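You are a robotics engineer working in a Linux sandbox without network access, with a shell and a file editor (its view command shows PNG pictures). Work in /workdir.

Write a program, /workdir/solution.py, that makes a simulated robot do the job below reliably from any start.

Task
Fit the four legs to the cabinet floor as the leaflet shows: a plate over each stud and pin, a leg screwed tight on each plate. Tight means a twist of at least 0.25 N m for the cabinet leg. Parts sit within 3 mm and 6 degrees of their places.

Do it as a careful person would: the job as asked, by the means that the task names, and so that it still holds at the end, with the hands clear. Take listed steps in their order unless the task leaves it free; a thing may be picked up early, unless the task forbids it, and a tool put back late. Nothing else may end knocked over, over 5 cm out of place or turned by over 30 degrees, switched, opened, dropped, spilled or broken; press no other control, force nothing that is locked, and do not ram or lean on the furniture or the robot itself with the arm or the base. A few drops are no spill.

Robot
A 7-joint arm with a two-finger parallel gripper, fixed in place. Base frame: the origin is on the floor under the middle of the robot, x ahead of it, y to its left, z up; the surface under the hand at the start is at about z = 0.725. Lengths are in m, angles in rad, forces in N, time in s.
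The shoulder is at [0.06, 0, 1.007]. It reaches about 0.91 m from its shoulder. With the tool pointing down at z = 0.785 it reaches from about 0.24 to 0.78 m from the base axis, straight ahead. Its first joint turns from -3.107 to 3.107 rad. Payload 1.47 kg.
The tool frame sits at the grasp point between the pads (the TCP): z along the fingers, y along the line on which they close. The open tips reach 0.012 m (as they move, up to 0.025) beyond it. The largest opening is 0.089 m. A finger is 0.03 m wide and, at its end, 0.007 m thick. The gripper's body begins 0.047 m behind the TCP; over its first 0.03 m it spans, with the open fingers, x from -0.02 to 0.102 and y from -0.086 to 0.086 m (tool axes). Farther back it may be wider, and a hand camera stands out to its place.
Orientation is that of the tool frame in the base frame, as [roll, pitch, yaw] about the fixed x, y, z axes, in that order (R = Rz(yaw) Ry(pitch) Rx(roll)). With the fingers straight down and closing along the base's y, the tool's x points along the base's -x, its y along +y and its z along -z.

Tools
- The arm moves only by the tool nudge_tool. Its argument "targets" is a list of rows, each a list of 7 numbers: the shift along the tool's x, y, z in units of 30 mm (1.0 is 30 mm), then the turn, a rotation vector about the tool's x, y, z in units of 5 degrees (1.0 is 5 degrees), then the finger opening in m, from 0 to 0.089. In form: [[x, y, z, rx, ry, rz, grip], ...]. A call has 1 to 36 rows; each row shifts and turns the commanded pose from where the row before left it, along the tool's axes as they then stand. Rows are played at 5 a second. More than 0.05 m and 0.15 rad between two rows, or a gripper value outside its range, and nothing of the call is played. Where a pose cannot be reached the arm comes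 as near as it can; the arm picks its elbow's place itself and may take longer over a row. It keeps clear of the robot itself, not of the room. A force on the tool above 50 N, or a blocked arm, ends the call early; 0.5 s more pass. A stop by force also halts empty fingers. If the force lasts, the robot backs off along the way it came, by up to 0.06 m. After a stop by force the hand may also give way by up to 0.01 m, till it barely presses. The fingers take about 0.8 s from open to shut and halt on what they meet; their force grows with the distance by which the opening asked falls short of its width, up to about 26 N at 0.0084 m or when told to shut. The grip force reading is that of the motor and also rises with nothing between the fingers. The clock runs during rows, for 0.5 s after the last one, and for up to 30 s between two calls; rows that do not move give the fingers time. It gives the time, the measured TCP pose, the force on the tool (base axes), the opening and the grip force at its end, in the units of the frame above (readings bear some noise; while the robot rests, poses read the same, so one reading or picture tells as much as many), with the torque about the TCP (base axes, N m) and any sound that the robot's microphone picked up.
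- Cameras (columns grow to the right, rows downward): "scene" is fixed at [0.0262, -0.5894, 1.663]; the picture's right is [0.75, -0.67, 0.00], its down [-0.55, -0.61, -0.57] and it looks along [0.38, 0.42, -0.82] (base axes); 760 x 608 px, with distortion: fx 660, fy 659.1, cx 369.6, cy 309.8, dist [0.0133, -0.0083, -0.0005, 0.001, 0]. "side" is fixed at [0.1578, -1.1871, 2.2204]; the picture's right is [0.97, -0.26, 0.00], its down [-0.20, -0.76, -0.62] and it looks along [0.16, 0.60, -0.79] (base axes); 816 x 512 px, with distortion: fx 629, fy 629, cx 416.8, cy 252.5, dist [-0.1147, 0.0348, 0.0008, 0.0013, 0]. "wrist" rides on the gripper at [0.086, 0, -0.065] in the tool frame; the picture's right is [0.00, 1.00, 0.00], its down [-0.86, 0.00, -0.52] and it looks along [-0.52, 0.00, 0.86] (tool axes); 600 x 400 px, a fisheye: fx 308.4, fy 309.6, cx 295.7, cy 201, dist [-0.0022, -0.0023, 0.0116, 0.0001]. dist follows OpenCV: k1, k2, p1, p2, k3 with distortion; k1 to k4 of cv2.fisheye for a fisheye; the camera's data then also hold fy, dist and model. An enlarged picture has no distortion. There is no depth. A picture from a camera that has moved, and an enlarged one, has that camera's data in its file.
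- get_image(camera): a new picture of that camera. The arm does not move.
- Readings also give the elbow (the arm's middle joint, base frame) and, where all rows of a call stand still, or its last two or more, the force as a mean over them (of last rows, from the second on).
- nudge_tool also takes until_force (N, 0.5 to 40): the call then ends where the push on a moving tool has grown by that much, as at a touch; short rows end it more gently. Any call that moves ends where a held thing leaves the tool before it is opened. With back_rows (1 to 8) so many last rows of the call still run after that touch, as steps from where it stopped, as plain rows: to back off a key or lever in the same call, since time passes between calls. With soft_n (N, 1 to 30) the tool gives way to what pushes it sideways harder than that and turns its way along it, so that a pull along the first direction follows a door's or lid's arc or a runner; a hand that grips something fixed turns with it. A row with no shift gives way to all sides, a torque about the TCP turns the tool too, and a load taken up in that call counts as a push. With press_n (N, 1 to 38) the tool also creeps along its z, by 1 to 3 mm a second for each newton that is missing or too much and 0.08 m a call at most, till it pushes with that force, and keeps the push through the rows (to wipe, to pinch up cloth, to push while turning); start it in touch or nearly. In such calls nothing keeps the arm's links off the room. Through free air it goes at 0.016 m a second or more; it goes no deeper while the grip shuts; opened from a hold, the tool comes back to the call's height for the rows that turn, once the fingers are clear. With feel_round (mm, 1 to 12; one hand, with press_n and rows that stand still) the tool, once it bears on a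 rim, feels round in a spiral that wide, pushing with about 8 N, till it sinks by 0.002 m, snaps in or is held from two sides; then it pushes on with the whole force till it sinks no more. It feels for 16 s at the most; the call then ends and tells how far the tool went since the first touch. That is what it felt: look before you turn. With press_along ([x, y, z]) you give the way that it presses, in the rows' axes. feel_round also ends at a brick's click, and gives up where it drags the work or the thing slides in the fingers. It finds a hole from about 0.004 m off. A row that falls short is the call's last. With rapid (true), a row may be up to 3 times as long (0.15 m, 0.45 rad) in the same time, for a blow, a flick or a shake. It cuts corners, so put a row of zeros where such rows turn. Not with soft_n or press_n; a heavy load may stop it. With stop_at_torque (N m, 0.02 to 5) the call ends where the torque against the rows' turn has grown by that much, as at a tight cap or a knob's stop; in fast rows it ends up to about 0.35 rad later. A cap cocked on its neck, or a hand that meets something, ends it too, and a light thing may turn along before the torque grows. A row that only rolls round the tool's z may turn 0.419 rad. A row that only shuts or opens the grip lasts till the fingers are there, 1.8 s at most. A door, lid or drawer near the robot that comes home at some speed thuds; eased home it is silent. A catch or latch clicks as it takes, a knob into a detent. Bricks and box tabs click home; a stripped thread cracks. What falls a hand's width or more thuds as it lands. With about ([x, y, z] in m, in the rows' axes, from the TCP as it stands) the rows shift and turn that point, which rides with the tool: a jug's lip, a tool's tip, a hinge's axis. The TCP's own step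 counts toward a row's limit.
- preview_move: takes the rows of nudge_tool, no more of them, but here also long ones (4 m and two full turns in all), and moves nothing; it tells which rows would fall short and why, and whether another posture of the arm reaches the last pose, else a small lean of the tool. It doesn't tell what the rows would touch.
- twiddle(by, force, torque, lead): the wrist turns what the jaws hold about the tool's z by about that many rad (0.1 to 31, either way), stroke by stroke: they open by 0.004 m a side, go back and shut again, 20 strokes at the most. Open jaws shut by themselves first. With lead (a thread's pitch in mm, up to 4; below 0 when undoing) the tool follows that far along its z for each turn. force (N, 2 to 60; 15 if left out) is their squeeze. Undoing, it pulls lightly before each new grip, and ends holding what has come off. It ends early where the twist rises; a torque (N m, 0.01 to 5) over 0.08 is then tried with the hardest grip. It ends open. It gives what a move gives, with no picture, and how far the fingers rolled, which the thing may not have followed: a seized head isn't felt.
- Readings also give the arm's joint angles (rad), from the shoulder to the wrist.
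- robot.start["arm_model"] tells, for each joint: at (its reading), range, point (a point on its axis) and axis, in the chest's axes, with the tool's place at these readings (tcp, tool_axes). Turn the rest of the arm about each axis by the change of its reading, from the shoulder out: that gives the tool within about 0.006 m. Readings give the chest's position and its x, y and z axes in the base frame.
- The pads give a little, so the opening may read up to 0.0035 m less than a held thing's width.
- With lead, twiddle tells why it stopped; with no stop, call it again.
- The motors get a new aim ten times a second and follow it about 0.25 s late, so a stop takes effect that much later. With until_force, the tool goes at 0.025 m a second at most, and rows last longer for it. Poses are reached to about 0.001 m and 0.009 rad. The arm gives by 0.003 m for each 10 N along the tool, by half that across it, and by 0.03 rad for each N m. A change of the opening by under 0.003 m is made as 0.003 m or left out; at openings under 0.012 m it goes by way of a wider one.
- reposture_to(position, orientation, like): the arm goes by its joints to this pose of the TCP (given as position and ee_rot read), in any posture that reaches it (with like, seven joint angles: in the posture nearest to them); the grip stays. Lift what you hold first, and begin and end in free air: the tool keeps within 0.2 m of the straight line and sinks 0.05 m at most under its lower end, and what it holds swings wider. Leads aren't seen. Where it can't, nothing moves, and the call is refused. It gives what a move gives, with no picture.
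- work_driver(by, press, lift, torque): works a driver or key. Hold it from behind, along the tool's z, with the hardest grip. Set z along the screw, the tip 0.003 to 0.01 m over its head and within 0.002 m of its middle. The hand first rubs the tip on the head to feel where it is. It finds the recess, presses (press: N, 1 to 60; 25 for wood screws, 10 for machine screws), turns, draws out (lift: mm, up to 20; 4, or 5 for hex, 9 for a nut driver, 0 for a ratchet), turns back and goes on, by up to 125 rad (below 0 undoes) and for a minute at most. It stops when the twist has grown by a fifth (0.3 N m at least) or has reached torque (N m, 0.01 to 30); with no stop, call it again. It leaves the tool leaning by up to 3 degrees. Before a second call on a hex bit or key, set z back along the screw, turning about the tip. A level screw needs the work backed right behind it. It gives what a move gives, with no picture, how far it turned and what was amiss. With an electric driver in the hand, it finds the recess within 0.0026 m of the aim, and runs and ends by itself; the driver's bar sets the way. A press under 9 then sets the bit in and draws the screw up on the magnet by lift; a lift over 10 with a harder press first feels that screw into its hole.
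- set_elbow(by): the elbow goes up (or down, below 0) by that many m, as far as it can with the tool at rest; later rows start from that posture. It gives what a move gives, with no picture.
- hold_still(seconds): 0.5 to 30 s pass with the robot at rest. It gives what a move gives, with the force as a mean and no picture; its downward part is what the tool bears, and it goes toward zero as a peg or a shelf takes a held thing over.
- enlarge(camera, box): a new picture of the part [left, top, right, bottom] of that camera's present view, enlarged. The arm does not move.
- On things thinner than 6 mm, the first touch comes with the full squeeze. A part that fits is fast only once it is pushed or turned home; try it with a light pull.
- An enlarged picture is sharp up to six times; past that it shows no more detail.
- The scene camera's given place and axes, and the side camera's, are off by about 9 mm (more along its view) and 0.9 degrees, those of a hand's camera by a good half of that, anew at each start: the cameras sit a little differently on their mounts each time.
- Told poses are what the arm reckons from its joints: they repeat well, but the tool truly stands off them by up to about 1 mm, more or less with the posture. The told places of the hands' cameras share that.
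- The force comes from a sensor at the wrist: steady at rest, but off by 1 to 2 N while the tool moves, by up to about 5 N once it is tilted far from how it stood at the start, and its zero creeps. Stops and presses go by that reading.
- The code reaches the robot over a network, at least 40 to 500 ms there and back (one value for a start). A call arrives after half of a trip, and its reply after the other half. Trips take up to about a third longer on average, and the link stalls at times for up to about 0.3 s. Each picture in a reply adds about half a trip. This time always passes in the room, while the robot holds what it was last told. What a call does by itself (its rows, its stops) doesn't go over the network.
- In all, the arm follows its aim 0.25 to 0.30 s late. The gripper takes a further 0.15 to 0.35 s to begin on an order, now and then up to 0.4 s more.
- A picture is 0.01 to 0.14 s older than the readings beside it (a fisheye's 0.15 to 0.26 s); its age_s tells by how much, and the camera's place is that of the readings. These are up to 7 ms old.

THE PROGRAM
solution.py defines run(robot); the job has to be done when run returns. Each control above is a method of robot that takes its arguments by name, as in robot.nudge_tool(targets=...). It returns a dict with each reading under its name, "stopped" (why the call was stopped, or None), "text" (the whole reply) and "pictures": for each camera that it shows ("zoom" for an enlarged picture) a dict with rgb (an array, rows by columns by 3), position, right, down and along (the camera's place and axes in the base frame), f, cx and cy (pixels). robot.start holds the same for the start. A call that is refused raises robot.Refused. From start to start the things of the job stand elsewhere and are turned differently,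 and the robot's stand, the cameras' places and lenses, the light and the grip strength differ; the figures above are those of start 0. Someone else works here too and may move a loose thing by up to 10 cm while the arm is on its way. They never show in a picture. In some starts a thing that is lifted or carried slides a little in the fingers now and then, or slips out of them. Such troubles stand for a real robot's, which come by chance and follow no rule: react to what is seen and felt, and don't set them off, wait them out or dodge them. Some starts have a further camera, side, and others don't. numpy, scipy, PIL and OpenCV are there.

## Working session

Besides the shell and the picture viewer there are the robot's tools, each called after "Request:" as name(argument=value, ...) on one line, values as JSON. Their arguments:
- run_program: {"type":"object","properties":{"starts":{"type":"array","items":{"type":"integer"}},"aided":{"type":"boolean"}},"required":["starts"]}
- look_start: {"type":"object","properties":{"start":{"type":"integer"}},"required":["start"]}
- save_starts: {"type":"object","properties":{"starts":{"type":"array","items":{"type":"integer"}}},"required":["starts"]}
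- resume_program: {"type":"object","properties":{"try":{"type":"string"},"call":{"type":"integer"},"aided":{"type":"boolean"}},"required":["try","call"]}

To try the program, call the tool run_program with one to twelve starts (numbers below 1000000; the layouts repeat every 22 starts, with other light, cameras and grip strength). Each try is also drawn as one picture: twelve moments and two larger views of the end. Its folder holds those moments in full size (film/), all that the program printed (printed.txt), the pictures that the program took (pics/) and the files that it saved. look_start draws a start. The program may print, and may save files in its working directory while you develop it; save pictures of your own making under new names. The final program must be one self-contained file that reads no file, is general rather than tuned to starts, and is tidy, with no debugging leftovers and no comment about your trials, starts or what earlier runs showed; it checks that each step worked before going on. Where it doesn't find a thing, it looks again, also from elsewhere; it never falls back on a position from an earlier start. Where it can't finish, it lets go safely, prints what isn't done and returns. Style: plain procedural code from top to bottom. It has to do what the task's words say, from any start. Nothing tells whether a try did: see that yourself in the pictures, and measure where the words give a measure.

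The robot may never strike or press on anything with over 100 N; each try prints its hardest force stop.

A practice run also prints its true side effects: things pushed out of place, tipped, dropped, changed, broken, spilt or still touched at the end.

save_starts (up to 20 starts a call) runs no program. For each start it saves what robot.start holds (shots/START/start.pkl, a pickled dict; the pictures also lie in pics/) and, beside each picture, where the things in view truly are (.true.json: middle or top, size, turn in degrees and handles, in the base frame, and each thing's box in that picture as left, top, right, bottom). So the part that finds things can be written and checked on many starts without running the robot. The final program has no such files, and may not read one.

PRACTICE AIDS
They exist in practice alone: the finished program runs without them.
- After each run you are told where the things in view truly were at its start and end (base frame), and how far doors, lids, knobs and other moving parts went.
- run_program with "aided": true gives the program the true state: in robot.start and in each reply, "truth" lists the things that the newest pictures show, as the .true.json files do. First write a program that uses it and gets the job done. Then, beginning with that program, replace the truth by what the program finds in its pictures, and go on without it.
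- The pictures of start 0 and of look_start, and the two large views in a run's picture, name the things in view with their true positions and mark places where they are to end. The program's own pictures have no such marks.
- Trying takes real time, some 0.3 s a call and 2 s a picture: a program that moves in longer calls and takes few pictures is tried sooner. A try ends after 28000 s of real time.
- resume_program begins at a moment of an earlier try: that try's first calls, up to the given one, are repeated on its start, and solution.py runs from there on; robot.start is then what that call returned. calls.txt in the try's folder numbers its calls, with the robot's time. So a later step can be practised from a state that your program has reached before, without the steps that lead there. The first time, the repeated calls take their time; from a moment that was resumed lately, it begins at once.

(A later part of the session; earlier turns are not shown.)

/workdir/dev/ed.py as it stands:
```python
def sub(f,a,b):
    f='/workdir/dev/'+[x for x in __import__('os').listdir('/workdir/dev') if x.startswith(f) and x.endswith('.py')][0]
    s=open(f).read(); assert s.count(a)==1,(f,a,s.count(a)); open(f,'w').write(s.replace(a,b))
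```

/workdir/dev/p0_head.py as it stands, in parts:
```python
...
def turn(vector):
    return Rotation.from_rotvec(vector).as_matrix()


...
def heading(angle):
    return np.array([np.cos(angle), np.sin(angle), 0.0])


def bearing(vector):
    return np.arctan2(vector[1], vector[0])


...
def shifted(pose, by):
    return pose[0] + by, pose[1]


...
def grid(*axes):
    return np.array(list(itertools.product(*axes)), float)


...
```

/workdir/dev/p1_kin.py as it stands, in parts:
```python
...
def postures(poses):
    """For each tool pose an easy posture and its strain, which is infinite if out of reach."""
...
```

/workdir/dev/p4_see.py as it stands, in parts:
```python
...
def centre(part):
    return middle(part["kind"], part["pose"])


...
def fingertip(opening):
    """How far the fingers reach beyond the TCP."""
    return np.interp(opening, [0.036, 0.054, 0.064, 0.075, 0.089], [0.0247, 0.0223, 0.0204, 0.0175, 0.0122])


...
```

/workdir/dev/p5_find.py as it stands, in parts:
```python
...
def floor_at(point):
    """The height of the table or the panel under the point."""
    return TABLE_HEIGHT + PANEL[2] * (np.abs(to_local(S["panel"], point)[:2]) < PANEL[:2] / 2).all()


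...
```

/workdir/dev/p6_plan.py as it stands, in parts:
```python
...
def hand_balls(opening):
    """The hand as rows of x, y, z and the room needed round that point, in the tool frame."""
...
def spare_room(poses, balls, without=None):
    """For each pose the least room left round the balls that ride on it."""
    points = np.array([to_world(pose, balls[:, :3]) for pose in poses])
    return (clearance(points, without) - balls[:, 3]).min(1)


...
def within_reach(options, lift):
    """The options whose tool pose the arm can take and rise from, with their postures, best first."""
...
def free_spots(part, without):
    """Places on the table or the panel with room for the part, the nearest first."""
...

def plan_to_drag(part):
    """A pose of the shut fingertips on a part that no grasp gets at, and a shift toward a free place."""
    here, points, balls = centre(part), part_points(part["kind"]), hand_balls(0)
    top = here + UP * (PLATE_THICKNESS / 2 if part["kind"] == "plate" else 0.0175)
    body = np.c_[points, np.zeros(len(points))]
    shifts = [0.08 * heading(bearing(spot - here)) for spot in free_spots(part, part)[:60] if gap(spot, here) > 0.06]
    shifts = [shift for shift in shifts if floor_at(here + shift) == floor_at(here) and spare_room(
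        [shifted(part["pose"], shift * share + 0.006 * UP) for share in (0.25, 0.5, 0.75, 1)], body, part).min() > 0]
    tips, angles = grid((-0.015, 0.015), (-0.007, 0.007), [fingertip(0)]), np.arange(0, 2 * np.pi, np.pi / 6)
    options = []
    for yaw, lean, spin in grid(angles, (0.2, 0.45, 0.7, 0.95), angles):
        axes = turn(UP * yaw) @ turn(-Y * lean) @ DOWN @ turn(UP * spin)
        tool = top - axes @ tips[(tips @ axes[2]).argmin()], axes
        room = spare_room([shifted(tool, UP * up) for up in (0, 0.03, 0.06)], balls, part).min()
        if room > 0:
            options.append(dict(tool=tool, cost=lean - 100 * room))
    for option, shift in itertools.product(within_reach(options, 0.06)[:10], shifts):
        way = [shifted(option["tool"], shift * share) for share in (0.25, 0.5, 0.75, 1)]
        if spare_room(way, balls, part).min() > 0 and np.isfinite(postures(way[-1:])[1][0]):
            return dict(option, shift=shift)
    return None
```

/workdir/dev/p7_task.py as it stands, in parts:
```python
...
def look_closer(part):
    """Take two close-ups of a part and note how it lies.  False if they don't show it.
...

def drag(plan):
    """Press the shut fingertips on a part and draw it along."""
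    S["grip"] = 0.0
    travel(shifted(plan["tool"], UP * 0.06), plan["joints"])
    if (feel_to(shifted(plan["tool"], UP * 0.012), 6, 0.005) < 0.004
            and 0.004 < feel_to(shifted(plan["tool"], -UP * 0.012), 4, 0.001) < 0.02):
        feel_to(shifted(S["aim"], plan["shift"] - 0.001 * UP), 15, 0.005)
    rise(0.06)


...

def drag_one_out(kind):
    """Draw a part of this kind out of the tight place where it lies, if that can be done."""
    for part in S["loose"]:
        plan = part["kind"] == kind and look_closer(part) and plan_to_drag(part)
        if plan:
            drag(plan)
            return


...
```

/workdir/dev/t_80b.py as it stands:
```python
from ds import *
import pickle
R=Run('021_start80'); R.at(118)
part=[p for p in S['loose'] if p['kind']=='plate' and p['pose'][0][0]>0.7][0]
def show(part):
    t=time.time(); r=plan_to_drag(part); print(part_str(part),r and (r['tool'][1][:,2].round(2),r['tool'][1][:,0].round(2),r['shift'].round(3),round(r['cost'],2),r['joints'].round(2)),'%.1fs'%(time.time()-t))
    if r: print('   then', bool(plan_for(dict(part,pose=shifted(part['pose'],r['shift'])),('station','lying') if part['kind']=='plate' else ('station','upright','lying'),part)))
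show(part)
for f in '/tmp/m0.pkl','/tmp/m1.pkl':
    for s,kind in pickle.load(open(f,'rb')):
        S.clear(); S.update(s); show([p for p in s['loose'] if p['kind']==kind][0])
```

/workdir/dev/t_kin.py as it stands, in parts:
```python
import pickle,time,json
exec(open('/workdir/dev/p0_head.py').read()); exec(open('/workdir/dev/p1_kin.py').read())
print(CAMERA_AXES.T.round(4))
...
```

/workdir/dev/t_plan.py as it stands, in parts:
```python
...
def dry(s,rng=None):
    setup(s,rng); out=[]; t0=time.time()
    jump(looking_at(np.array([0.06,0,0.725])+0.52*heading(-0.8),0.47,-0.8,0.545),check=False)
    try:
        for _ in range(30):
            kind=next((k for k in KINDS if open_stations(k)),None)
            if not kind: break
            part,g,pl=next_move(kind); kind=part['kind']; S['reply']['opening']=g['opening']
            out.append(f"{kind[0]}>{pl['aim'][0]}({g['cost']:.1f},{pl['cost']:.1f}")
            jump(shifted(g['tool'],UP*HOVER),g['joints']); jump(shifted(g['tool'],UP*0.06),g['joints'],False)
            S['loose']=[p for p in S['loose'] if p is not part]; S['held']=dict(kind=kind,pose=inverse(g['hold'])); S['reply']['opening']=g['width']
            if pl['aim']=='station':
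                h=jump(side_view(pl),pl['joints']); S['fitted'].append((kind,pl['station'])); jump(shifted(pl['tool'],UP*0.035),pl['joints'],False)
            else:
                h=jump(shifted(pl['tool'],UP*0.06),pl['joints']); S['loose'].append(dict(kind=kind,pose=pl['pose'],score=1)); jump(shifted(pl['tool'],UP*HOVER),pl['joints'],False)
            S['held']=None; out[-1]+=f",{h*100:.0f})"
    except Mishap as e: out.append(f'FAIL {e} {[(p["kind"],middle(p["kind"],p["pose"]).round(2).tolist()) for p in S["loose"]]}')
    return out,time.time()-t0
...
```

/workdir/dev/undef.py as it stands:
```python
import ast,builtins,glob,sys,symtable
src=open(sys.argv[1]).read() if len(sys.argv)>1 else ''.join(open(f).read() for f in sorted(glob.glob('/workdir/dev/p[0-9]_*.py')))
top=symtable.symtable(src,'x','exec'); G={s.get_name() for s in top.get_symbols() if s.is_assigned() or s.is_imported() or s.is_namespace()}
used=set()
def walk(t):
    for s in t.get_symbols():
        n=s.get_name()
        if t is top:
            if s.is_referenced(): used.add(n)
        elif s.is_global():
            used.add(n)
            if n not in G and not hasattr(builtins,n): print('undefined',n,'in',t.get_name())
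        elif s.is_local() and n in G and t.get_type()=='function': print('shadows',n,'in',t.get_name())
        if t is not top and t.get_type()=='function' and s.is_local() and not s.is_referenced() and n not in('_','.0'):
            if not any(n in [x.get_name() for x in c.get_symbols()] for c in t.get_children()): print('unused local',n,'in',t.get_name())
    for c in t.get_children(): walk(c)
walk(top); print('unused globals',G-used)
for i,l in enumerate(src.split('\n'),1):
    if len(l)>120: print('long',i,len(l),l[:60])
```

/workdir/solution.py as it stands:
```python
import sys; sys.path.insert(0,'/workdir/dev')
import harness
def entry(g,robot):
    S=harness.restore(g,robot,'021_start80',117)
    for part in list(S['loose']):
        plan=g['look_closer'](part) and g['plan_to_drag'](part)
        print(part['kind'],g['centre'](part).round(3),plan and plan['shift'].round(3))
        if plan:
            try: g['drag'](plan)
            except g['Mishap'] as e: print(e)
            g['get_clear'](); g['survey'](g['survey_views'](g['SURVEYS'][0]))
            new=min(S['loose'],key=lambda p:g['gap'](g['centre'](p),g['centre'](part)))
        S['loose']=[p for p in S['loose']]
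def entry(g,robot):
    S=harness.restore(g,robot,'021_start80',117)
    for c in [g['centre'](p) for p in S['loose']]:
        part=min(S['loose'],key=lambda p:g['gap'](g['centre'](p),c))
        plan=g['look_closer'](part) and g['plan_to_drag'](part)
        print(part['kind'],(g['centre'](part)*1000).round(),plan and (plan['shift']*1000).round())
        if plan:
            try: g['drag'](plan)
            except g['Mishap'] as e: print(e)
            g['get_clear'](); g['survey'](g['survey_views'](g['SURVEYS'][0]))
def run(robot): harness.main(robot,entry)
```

```bash
cd /workdir/runs/023_start80; grep -A9 "> drag" notes.txt | grep -v "^--" | grep "feel_to\|plan_to\|until_=15\|drag" | cut -c1-170; grep plan_to_drag notes.txt | cut -c1-150; sed -n 1,45p /workdir/dev/p4_see.py
```

```text
[127 41s] > drag
[131 63s] feel_to left -0.5 xy [ 0.  -0.3] F[0.1, 0.2, 0.2] cpu0.0
[132 67s] feel_to left 10.4 xy [-0.5  0.3] F[-0.1, -0.1, 0.7] cpu0.0
  #133 nudge_t target=17,until_=15 t=365.1 p=[0.454, 0.322, 0.7909] F=[0.0, 0.2, 0.2] o=0.0 q=[0.9, 0.5, -0.2, 1.9, 0.0, 1.0, 2.3]   (4s)
[133 72s] feel_to left -0.3 xy [-0.3  0.4] F[0.0, 0.2, 0.2] cpu0.0
[151 125s] > drag
[153 137s] feel_to left -0.5 xy [-1.1 -0.3] F[0.2, -0.1, 0.3] cpu0.0
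[154 141s] feel_to left 12.0 xy [ 0.5 -0.8] F[0.4, 0.0, 1.3] cpu0.0
  #155 nudge_t target=17,until_=15 t=431.5 p=[0.5062, -0.3935, 0.7927] F=[0.3, -0.1, 0.1] o=0.0 q=[-0.6, 0.5, -0.1, 1.9, -0.0, 0.5, 0.4]   (5s)
[155 145s] feel_to left 0.2 xy [-2.1  0.9] F[0.3, -0.1, 0.1] cpu0.0
[173 205s] > drag
[175 216s] feel_to left 0.6 xy [ 0.9 -0.1] F[0.3, -0.2, 0.3] cpu0.0
[176 222s] feel_to left 8.6 xy [ 1.6 -0.3] F[0.2, -0.1, 1.1] cpu0.0
  #177 nudge_t target=17,until_=15 t=506.9 p=[0.6437, 0.3455, 0.7614] F=[-0.3, 0.1, 3.2] o=0.0 q=[1.0, 0.9, -0.5, 1.5, -0.5, 0.6, 0.7]   (8s)
[177 230s] feel_to left 1.2 xy [-0.1 -0.1] F[-0.3, 0.1, 3.2] cpu0.0
[195 291s] > drag
[197 303s] feel_to left 0.1 xy [0.1 0. ] F[0.3, -0.3, 0.1] cpu0.0
[198 308s] feel_to left 9.0 xy [ 0.9 -0.9] F[0.4, -0.6, 0.6] cpu0.0
  #199 nudge_t target=17,until_=15 t=578.2 p=[0.6566, -0.3719, 0.7903] F=[-0.1, -0.4, 0.0] o=0.0 q=[-0.5, 0.8, -0.0, 1.6, 0.1, 0.3, -0.1]   (5s)
[199 313s] feel_to left -0.8 xy [-0.4  0.1] F[-0.1, -0.4, 0.0] cpu0.0
[217 370s] > drag
[219 381s] feel_to left 0.3 xy [-0.6 -0.2] F[0.2, -0.2, -0.1] cpu0.0
[220 386s] feel_to left 10.2 xy [-0.  0.] F[0.1, -0.2, 0.6] cpu0.0
  #221 nudge_t target=17,until_=15 t=650.6 p=[0.507, 0.5104, 0.7911] F=[0.1, -0.1, -0.2] o=0.0 q=[0.7, 0.8, 0.1, 1.5, -0.1, 0.7, -0.2]   (5s)
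[221 391s] feel_to left 0.4 xy [-1.1 -0.9] F[0.1, -0.1, -0.2] cpu0.0
[127 41s] plan_to_drag [383.2 357.1 793.8] rv[ 119.4 -119.4    4.4] z[ -9.9 -17.2 -98. ] shift [ 71.6 -35.8   0. ] cpu0.9
[151 125s] plan_to_drag [ 472.  -465.2  793.5] rv[150.4 -86.8  15.1] z[  9.9 -17.2 -98. ] shift [35.8 71.6  0. ] cpu1.1
[173 205s] plan_to_drag [722.2 345.9 764.6] rv[142.1  38.1  38. ] z[ 55.8 -32.2 -76.5] shift [-80.  -0.   0.] cpu0.6
[195 291s] plan_to_drag [ 733.7 -390.5  795.1] rv[163.5 -43.8  37.4] z[ 37.7 -21.7 -90. ] shift [-77.6  19.4   0. ] cpu1.0
[217 370s] plan_to_drag [436.5 475.5 793.5] rv[-150.4  -86.8  -15.1] z[  9.9  17.2 -98. ] shift [71.6 35.8  0. ] cpu0.9

# ---------------------------------------------------------------- shapes

def plate_outline(z):
    points = np.vstack([ring(0.027, z, 24), ring(0.016, z, 16, 0.042)])
    return points[cv2.convexHull(points[:, :2].astype(np.float32), returnPoints=False)[:, 0]]


def lathe(*profile, x=0.0):
    return np.vstack([ring(radius, z, x=x) for z, radius in profile])


def station_solids(floor):
    return [lathe((floor, 0.005), (0.0255, 0.005), (STUD_HEIGHT, 0.0041)),
            lathe((0, 0.004), (0.0097, 0.004), (0.011, 0.0031), x=PIN_OFFSET)]


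# A shape is a list of convex solids and a list of rims, which show when seen from above.
PLATE_SOLID = np.vstack([plate_outline(0), plate_outline(PLATE_THICKNESS)])
PLATE_RIMS = [plate_outline(PLATE_THICKNESS), ring(0.0047, PLATE_THICKNESS, x=PIN_OFFSET)]
SHAPES = {
    "plate": ([PLATE_SOLID], PLATE_RIMS + [ring(0.0054, PLATE_THICKNESS)]),
    "leg": ([lathe((0, 0.0225), (0.0064, 0.0225), (0.0115, 0.0175)),
             lathe((0.0115, 0.0175), (0.059, 0.0175)), lathe((0.059, 0.014), (0.08, 0.014)),
             lathe((0.08, 0.023), (0.082, 0.025), (0.098, 0.025), (0.1, 0.023))], []),
    "station": (station_solids(0), [ring(0.0041, STUD_HEIGHT), ring(0.0031, 0.011, x=PIN_OFFSET)]),
    "stud": (station_solids(PLATE_THICKNESS)[:1], [ring(0.0041, STUD_HEIGHT)]),
    "panel": ([], [grid([-0.5, 0.5], [-0.5, 0.5], [0])[[0, 1, 3, 2]] * PANEL]),
}
MIDDLE = {"plate": np.array([0.0155, 0, 0.006]), "leg": np.array([0, 0, 0.05]),
          "station": np.array([0.01, 0, 0.012]), "stud": np.array([0, 0, 0.02]), "panel": np.zeros(3)}


def middle(kind, pose):
    return to_world(pose, MIDDLE[kind])


def centre(part):
    return middle(part["kind"], part["pose"])


def is_upright(part):
    return part["kind"] == "leg" and part["pose"][1][2, 2] > 0.7
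```

```bash
cd /workdir/dev; export OMP_NUM_THREADS=1 OPENBLAS_NUM_THREADS=1 PYTHONPATH=/workdir/dev
python - <<'E'
from ed import sub
s=open('p6_plan.py').read(); s=s[:s.index('def plan_to_drag')]+'''def plan_to_drag(plate):
    """A pose of the shut fingertips on a plate that no grasp gets at, and a shift toward a free place."""
    def is_clear(pose, shift, balls):
        return spare_room([shifted(pose, shift * share) for share in np.linspace(0.25, 1, 4)], balls, plate).min() > 0

    here, hand = centre(plate), hand_balls(0)
    body = np.c_[PLATE_SOLID, np.zeros(len(PLATE_SOLID))]
    shifts = [0.08 * heading(bearing(spot - here)) for spot in free_spots(plate, plate)[:60] if gap(spot, here) > 0.06]
    shifts = [shift for shift in shifts
              if floor_at(here + shift) == floor_at(here) and is_clear(shifted(plate["pose"], 0.006 * UP), shift, body)]
    tips, angles = grid((-0.015, 0.015), (-0.007, 0.007), [fingertip(0)]), np.arange(0, 2 * np.pi, np.pi / 6)
    options = []
    for yaw, lean, spin in grid(angles, (0.2, 0.45, 0.7, 0.95), angles):
        axes = turn(UP * yaw) @ turn(-Y * lean) @ DOWN @ turn(UP * spin)
        tool = here + UP * PLATE_THICKNESS / 2 - axes @ tips[(tips @ axes[2]).argmin()], axes
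        room = spare_room([shifted(tool, UP * up) for up in (0, 0.03, 0.06)], hand, plate).min()
        if room > 0:
            options.append(dict(tool=tool, cost=lean - 100 * room))
    for option, shift in itertools.product(within_reach(options, 0.06)[:10], shifts):
        if is_clear(option["tool"], shift, hand) and np.isfinite(postures([shifted(option["tool"], shift)])[1][0]):
            return dict(option, shift=shift)
    return None
'''
open('p6_plan.py','w').write(s)
sub('p7','''def drag(plan):
    """Press the shut fingertips on a part and draw it along."""''','''def drag(plan):
    """Press the shut fingertips on a plate and draw it along."""''')
sub('p7','''def drag_one_out(kind):
    """Draw a part of this kind out of the tight place where it lies, if that can be done."""
    for part in S["loose"]:
        plan = part["kind"] == kind and look_closer(part) and plan_to_drag(part)
''','''def drag_a_plate_out():
    """Draw a plate out of the tight place where it lies, if that can be done."""
    for part in S["loose"]:
        plan = part["kind"] == "plate" and look_closer(part) and plan_to_drag(part)
''')
sub('p7','drag_one_out(kind)','drag_a_plate_out()')
s=open('p1_kin.py').read().rstrip('\n')+'\n\n'; open('p1_kin.py','w').write(s)
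E
cat p[0-9]_*.py > /tmp/sol.py; python undef.py | grep -v "unused local" | head; awk 'length>120{print FILENAME": "FNR": "length}' p[0-9]_*.py; grep -n -B3 "^# ------" /tmp/sol.py | grep -v "^--" | awk -F'[-:]' '{print}' | cut -c1-90 | head -50; sed -i 's/show(\[p for p in s\[.loose.\] if p\[.kind.\]==kind\]\[0\])/kind=="plate" and &/' t_80b.py; python t_80b.py | cut -c1-200
```

```text
shadows azimuth in postures
shadows azimuth in unwind
shadows azimuth in survey_views
unused globals {'run'}
46-    """A step didn't work out; the robot has to get clear and look again."""
47-
48-
49:# ---------------------------------------------------------------- geometry
117-    return np.c_[x + radius * np.cos(a), radius * np.sin(a), np.full(count, z)]
118-
119-
120:# ---------------------------------------------------------------- the arm's kinematic
186-
187-
188-
189:# ---------------------------------------------------------------- moving
258-    play([S["aim"]] * 2)
259-    return S["reply"]["opening"]
260-
261:# ---------------------------------------------------------------- the hand camera
311-    return point - axes @ (CAMERA_PLACE + distance * CAMERA_AXES[:, 2]), axes
312-
313-
314:# ---------------------------------------------------------------- shapes
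368-    return [np.vstack(pair) * (1, side, 1) for side in (-1, 1) for pair in zip(section
369-
370-
371:# ---------------------------------------------------------------- fitting outlines to
543-    best = least_squares(misfit, np.r_[S["mount"], poses[0][0], bearing(poses[0][1][:,
544-    return (best[6:9], turn(UP * best[9])), 0.0006 * np.abs(misfit(best)[:-7]).max()
545-
546:# ---------------------------------------------------------------- finding things
819-        return judged(views, kind, level, doubt=0.002)
820-    return best
821-
822:# ---------------------------------------------------------------- keeping clear
980-            return
981-
982-
983:# ---------------------------------------------------------------- choosing grasps and
1192-            return dict(option, shift=shift)
1193-    return None
1194-
1195:# ---------------------------------------------------------------- looking round
1355-    return False
1356-
1357-
1358:# ---------------------------------------------------------------- taking and setting
1446-    rise(0.06)
1447-
1448-
1449:# ---------------------------------------------------------------- mounting
1582-    screw_tight(index)
1583-Traceback (most recent call last):
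  File "/workdir/dev/t_80b.py", line 1, in <module>
    from ds import *
  File "/workdir/dev/ds.py", line 2, in <module>
    from rec import load; from mont import mont
    ^^^^^^^^^^^^^^^^^^^^
  File "/workdir/dev/rec.py", line 1, in <module>
    import pickle, time, numpy as np, cv2
ModuleNotFoundError: No module named 'cv2'
```

```bash
cd /workdir/dev; export OMP_NUM_THREADS=1 OPENBLAS_NUM_THREADS=1 PYTHONPATH=/workdir/dev
sed -i 's/            part,g,pl=next_move(kind); kind=part/            r=next_move(kind)\n            if r is None: raise Mishap("none")\n            part,g,pl=r; kind=part/' t_plan.py
(python t_plan.py q 0 1 2 3 4 5 6 7 8 9 > /tmp/a.txt &  python t_plan.py q 10 11 12 13 14 15 16 17 18 19 > /tmp/b.txt; wait); cat /tmp/a.txt /tmp/b.txt; sed -n 46,240p p4_see.py
```

```text
def fingertip(opening):
    """How far the fingers reach beyond the TCP."""
    return np.interp(opening, [0.036, 0.054, 0.064, 0.075, 0.089], [0.0247, 0.0223, 0.0204, 0.0175, 0.0122])


def finger_solids(opening):
    """The fingers and their knuckles in the tool frame."""
    tip, pad = fingertip(opening), opening / 2
    sections = [grid([-0.015, 0.015], [pad, pad + thick], [tip - back])
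                for back, thick in zip(*FINGER_THICKNESS)]
    return [np.vstack(pair) * (1, side, 1) for side in (-1, 1) for pair in zip(sections, sections[1:])]


# ---------------------------------------------------------------- fitting outlines to pictures

def hull_of(view, points):
    """The corners of a convex solid that make its outline in the view, in order."""
    rays = points - view["eye"][0]
    ahead = unit(rays.mean(0))
    across = np.linalg.svd(ahead[None])[2][1:]
    flat = rays @ across.T / np.maximum(rays @ ahead, 1e-3)[:, None]
    return points[cv2.convexHull(flat.astype(np.float32), returnPoints=False)[:, 0]]


def along_loop(corners, spacing):
    """Evenly spaced points on a closed line, and its direction at each."""
    loop = np.vstack([corners, corners[:1]])
    lengths = np.r_[0, np.cumsum(np.linalg.norm(np.diff(loop, axis=0), axis=1))]
    marks = np.arange(spacing / 2, lengths[-1], spacing)
    side = np.searchsorted(lengths, marks) - 1
    way = np.diff(loop, axis=0)[side] / np.diff(lengths)[side, None]
    return loop[side] + way * (marks - lengths[side])[:, None], way


def cover(view, solids, grow):
    """Which pixels the solids cover, widened by grow pixels."""
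    mask = np.zeros(view["rgb"].shape[:2], np.uint8)
    for solid in solids:
        pixels = project(view, along_loop(hull_of(view, solid), 0.002)[0])
        cv2.fillPoly(mask, [np.clip(pixels, -9999, 9999).round().astype(np.int32)], 1)
    if grow:
        change = cv2.dilate if grow > 0 else cv2.erode
        mask = change(mask, np.ones((2 * abs(grow) + 1,) * 2, np.uint8))
    return mask


def solids_of(kind, pose):
    return [to_world(pose, solid) for solid in SHAPES[kind][0]]


def prepared(view):
    """The view with its brightness and redness, and a mask of what the fingers leave free."""
    smooth = cv2.GaussianBlur(np.float32(view["rgb"]), (0, 0), 0.8 if view.get("model") else 1.5) + 4
    view["shade"], view["tint"] = np.log(smooth.mean(2)), np.log(smooth[..., 0] / smooth[..., 2])
    view["colour"] = np.dstack([smooth.mean(2), smooth[..., 0] - smooth[..., 2]]) / np.percentile(smooth, 70)
    fingers = [to_world(view["tool"], solid) for solid in finger_solids(S["reply"]["opening"])]
    margin = view["f"] * (0.015 if S["mount"].any() else 0.08)
    view["free"] = 1 - cover(view, fingers, int(margin) + 1)
    view["free"][view["rgb"].max(2) < 1] = 0
    return view


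def behind(view, kind, pose):
    """The view with what this thing hides masked out."""
    return dict(view, free=view["free"] & (1 - cover(view, solids_of(kind, pose), int(view["f"] * 0.012) + 1)))


def outline(view, kind, pose):
    """Points of the thing's edges that show in the view, and the edges' normals in the picture."""
    solids, rims = solids_of(kind, pose), SHAPES[kind][1]
    spacing = {"panel": 0.008, "plate": 0.0015, "leg": 0.002}.get(kind, 0.0007)
    pieces = []
    for i, solid in enumerate(solids):
        points, way = along_loop(hull_of(view, solid), spacing)
        rays = unit_rows(points - view["eye"][0])
        shown = np.abs(np.sum(rays * way, 1)) < 0.95
        if len(solids) > 1:
            others = cover(view, solids[:i] + solids[i + 1:], 1)
            shown &= sample(others, project(view, points)[None])[0] == 0
        if kind == "plate":
            shown &= to_local(pose, points)[:, 2] < PLATE_THICKNESS - 1e-4
        pieces.append((points[shown], way[shown]))
    pieces += [along_loop(to_world(pose, rim), spacing) for rim in rims]
    points, way = (np.vstack(column) for column in zip(*pieces))
    pixels = project(view, points)
    normals = unit_rows(project(view, points + 1e-4 * way) - pixels)[:, ::-1] * (1, -1)
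    shown = sample(view["free"], pixels[None])[0] > 0 if len(points) else np.zeros(0, bool)
    return points[shown], normals[shown], shown.mean() if len(points) else 0.0


def edge_profiles(view, pixels, normals, reach):
    """How sharply the colour changes at each step along the normals, from 0 to 1."""
    steps = np.arange(-reach - 1, reach + 2)
    lines = pixels[:, None] + steps[:, None] * normals[:, None]
    along = normals[:, None, ::-1] * (1, -1)
    colour = sum(sample(view["colour"], lines + side * along) for side in (-1.5, 0, 1.5)) / 3
    slope = np.linalg.norm((colour[:, 2:] - colour[:, :-2]) * (1, 2.0), axis=2)
    free = sample(view["free"], lines)
    slope *= free[:, 2:] & free[:, :-2]
    return steps[1:-1], slope ** 2 / (slope ** 2 + 0.05 ** 2), slope


def edge_offsets(view, points, normals, spread):
    """For each outline point the way to the nearest edges in the picture, and their weight."""
    steps, strength, slope = edge_profiles(view, project(view, points), normals, int(2.5 * spread) + 2)
    before, here, after = slope[:, :-2], slope[:, 1:-1], slope[:, 2:]
    peak = (here > before) & (here >= after)
    place = steps[1:-1] + np.where(peak, (after - before) / (4 * here - 2 * before - 2 * after + 1e-9), 0)
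    weight = peak * strength[:, 1:-1] * np.exp(-0.5 * (place / spread) ** 2)
    sharp = weight * np.sqrt(here)
    return (sharp * place).sum(1) / (sharp.sum(1) + 1e-9), weight.max(1)


def nudged(pose, pivot, change):
    """The pose shifted by the first three numbers and turned about the pivot by the others."""
    rotation = turn(change[3:])
    return pivot + rotation @ (pose[0] - pivot) + change[:3], rotation @ pose[1]


def fit(views, kind, pose, leeway, doubt=0.003):
    """Move the pose till its outline lies on the pictures' edges.

    leeway tells how far it may be off along and about the base's axes, doubt how far from the
    edges its outline may start.  Gives the pose and the share of the outline that was found.
    """
    pivot, change, start = middle(kind, pose), np.zeros(6), pose
    leeway = np.maximum(leeway, 1e-6)
    for rough in np.r_[np.geomspace(1, 0.1, 8), 0, 0, 0]:
        normal, right, found, seen = np.diag(leeway ** -2.0), -change / leeway ** 2, [], 0
        for view in views:
            points, normals, share = outline(view, kind, pose)
            if len(points) < 8:
                continue
            scale = view["f"] / np.linalg.norm(pivot - view["eye"][0])
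            finest = max(1.0, 0.0003 * min(2, len(views)) * scale)
            spread = max(finest, rough * doubt * scale)
            offsets, weights = edge_offsets(view, points, normals, spread)
            pixels = project(view, points)
            motions = [np.broadcast_to(axis, points.shape) for axis in np.eye(3)]
            motions += [np.cross(axis, points - pivot - change[:3]) for axis in np.eye(3)]
            slopes = np.stack([np.sum((project(view, points + 1e-5 * m) - pixels) * normals, 1) / 1e-5
                               for m in motions], 1)
            weighted = slopes.T * weights / (2 * finest) ** 2
            normal, right = normal + weighted @ slopes, right + weighted @ offsets
            found.append(weights)
            seen += share
        if not found:
            return start, 0.0
        change += np.linalg.solve(normal, right) * (1.5 if rough else 1)
        pose = nudged(start, pivot, change)
    return pose, np.concatenate(found).mean() * min(1, seen / 0.4)


def slide_to_edges(view, kind, pose, reach):
    """The pose shifted level, by up to reach, to where its outline meets most edges."""
    points, normals, _ = outline(view, kind, pose)
    if len(points) < 8:
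        return pose
    slopes = [cv2.Sobel(view["colour"], -1, *order, scale=0.25) * np.float32((1, 2)) for order in ((1, 0), (0, 1))]
    slopes = np.dstack(slopes) * view["free"][..., None]
    span = np.arange(-reach, reach, 0.0004)
    shifts, scores = grid(span, span, [0]), []
    for part in np.array_split(shifts, len(shifts) // 2000 + 1):
        slope = sample(slopes, project(view, points[::2] + part[:, None]))
        across = np.sum((slope[..., :2] * normals[::2, :1] + slope[..., 2:] * normals[::2, 1:]) ** 2, 2)
        scores.append(np.mean(across / (np.sum(slope ** 2, 2) + 0.04 ** 2), 1))
    return shifted(pose, shifts[np.concatenate(scores).argmax()])


def solve_mount(views, poses):
    """Find how the camera sits on the hand from several views of one stud and pin.

    Gives the station's pose and the worst misfit left, in metres.
    """
    marks = np.array([[0, 0, 0.005], [0, 0, STUD_HEIGHT], [PIN_OFFSET, 0, 0.008]])
    seen = [project(view, to_world(pose, marks)) for view, pose in zip(views, poses)]

    def misfit(values):
        S["mount"] = values[:6]
        points = to_world((values[6:9], turn(UP * values[9])), marks)
        errors = [(project(mounted(view), points) - pixels) * np.linalg.norm(points[0] - view["eye"][0]) / view["f"]
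                  for view, pixels in zip(views, seen)]
        priors = np.r_[values[:3] / 0.006, values[3:6] / 0.012, (values[8] - PANEL[2] - TABLE_HEIGHT) / 0.0001]
        return np.r_[np.ravel(errors) / 0.0006, priors]

    best = least_squares(misfit, np.r_[S["mount"], poses[0][0], bearing(poses[0][1][:, 0])], x_scale=0.001).x
    return (best[6:9], turn(UP * best[9])), 0.0006 * np.abs(misfit(best)[:-7]).max()Traceback (most recent call last):
  File "/workdir/dev/t_plan.py", line 1, in <module>
    from ds import *
  File "/workdir/dev/ds.py", line 2, in <module>
    from rec import load; from mont import mont
    ^^^^^^^^^^^^^^^^^^^^
  File "/workdir/dev/rec.py", line 1, in <module>
    import pickle, time, numpy as np, cv2
ModuleNotFoundError: No module named 'cv2'
Traceback (most recent call last):
  File "/workdir/dev/t_plan.py", line 1, in <module>
    from ds import *
  File "/workdir/dev/ds.py", line 2, in <module>
    from rec import load; from mont import mont
    ^^^^^^^^^^^^^^^^^^^^
  File "/workdir/dev/rec.py", line 1, in <module>
    import pickle, time, numpy as np, cv2
ModuleNotFoundError: No module named 'cv2'
```

```bash
cd /workdir/dev; export OMP_NUM_THREADS=1 OPENBLAS_NUM_THREADS=1 PYTHONPATH=/workdir/dev:$PYTHONPATH
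python - <<'E'
import glob
for i,f in enumerate(sorted(glob.glob('p[0-9]_*.py'))):
    s=open(f).read().strip('\n')+'\n'; open(f,'w').write(('\n\n' if i else '')+s)
s=''.join(open(f).read() for f in sorted(glob.glob('p[0-9]_*.py')))
import re; print('triple blanks',s.count('\n\n\n\n'),'sections',len(re.findall(r'\n\n\n# -----',s)),s.count('\n# -----'))
E
python t_80b.py | cut -c1-200
(python t_plan.py q 0 1 2 3 4 5 6 7 8 9 > /tmp/a.txt &  python t_plan.py q 10 11 12 13 14 15 16 17 18 19 > /tmp/b.txt; wait); cat /tmp/a.txt /tmp/b.txt
```

```text
triple blanks 0 sections 13 13
plate [722. 337. 731.] ax[99. 15. -0.] s0.68 (array([ 0.38, -0.22, -0.9 ]), array([ 0.04,  0.98, -0.22]), array([-0.08, -0.  ,  0.  ]), np.float64(0.26), array([ 0.59,  1.06, -0.06,  1.1 , -0.47,  0.8
   then True
plate [ 808. -242.  731.] ax[-99.  15.   0.] s1.00 (array([ 0.56,  0.32, -0.76]), array([ 0.1 , -0.94, -0.32]), array([-0.08, -0.  ,  0.  ]), np.float64(0.39), array([-0.49,  1.14,  0.13,  1.04,  0.76
   then True
plate [ 704. -652.  731.] ax[-98.  18.   0.] s1.00 None 1.1s
plate [ 758. -620.  731.] ax[-100.    3.    0.] s1.00 None 0.9s
plate [ 727. -603.  731.] ax[-69.  72.   0.] s1.00 None 1.1s
plate [ 738. -641.  731.] ax[-55.  84.   0.] s1.00 None 0.8s
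plate [798. 516. 731.] ax[100.  -5.   0.] s1.00 None 0.8s
0 p>s p>s p>s p>l p>s l>u l>s l>l l>u l>s l>u l>s l>u l>s 14s
1 p>s p>s p>s p>s l>u l>s l>u l>s l>l l>u l>s l>l l>u l>s 14s
2 p>s p>s p>s p>l p>s l>l l>u l>s l>u l>s l>u l>s l>l l>u l>s 15s
3 p>s p>s p>s p>s l>l l>u l>s l>u l>s l>u l>s l>u l>s 13s
4 p>s p>s p>s p>s l>u l>s l>u l>s l>l l>u l>s l>l l>u l>s 14s
5 p>s p>s p>s p>l p>s l>u l>s l>l l>u l>s l>u l>s l>u l>s 13s
6 p>s p>s p>s p>s l>u l>s l>l l>u l>s l>u l>s l>l l>u l>s 13s
7 p>s p>s p>s p>s l>u l>s l>u l>s l>l l>u l>s l>l l>u l>s 14s
8 p>s p>s p>l p>s p>s l>u l>s l>u l>s l>u l>s l>l l>u l>s 13s
9 p>s p>s p>s p>s l>u l>s l>u l>s l>u l>s l>l l>u l>s 12s
10 p>s p>s p>s p>s l>u l>s l>u l>s l>u l>s l>l l>u l>s 13s
11 p>s p>s p>s p>l p>s l>l l>u l>s l>l l>u l>s l>u l>s l>l l>u l>s 17s
12 p>s p>s p>s p>l p>s l>l l>u l>s l>u l>s l>u l>s l>u l>s 13s
13 p>s p>s p>s p>s l>u l>s l>l l>u l>s l>u l>s l>l l>u l>s 14s
14 p>s p>s p>s p>l p>s l>u l>s l>u l>s l>u l>s l>l l>u l>s 13s
15 p>s p>s p>l p>s p>s l>u l>s l>u l>s l>u l>s l>l l>u l>s 14s
16 p>s p>s p>s p>l p>s l>u l>s l>u l>s l>u l>s l>u l>s 11s
17 p>s p>s p>l p>s p>s l>u l>s l>u l>s l>l l>u l>s l>u l>s 14s
18 p>s p>s p>s p>l p>s l>u l>s l>u l>s l>u l>s l>u l>s 12s
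19 p>s p>s p>s p>s l>u l>s l>u l>s l>l l>u l>s l>u l>s 12s
```

```bash
cd /workdir; cat dev/p[0-9]_*.py > solution.py; cp solution.py dev/fallback_024.py; python -c "import ast;ast.parse(open('solution.py').read())"; wc -l solution.py; grep -n "open(\|import \|sleep\|truth" solution.py; grep -n "#" solution.py | grep -v "# -----"
```

```text
1704 solution.py
7:import contextlib
8:import itertools
10:import cv2
11:import numpy as np
12:from scipy.optimize import least_squares
13:from scipy.spatial.transform import Rotation
18:# The parts, in metres and newton metres.
34:# The hand.
41:# What is known of the robot and the room while the program runs.
330:# A shape is a list of convex solids and a list of rims, which show when seen from above.
```

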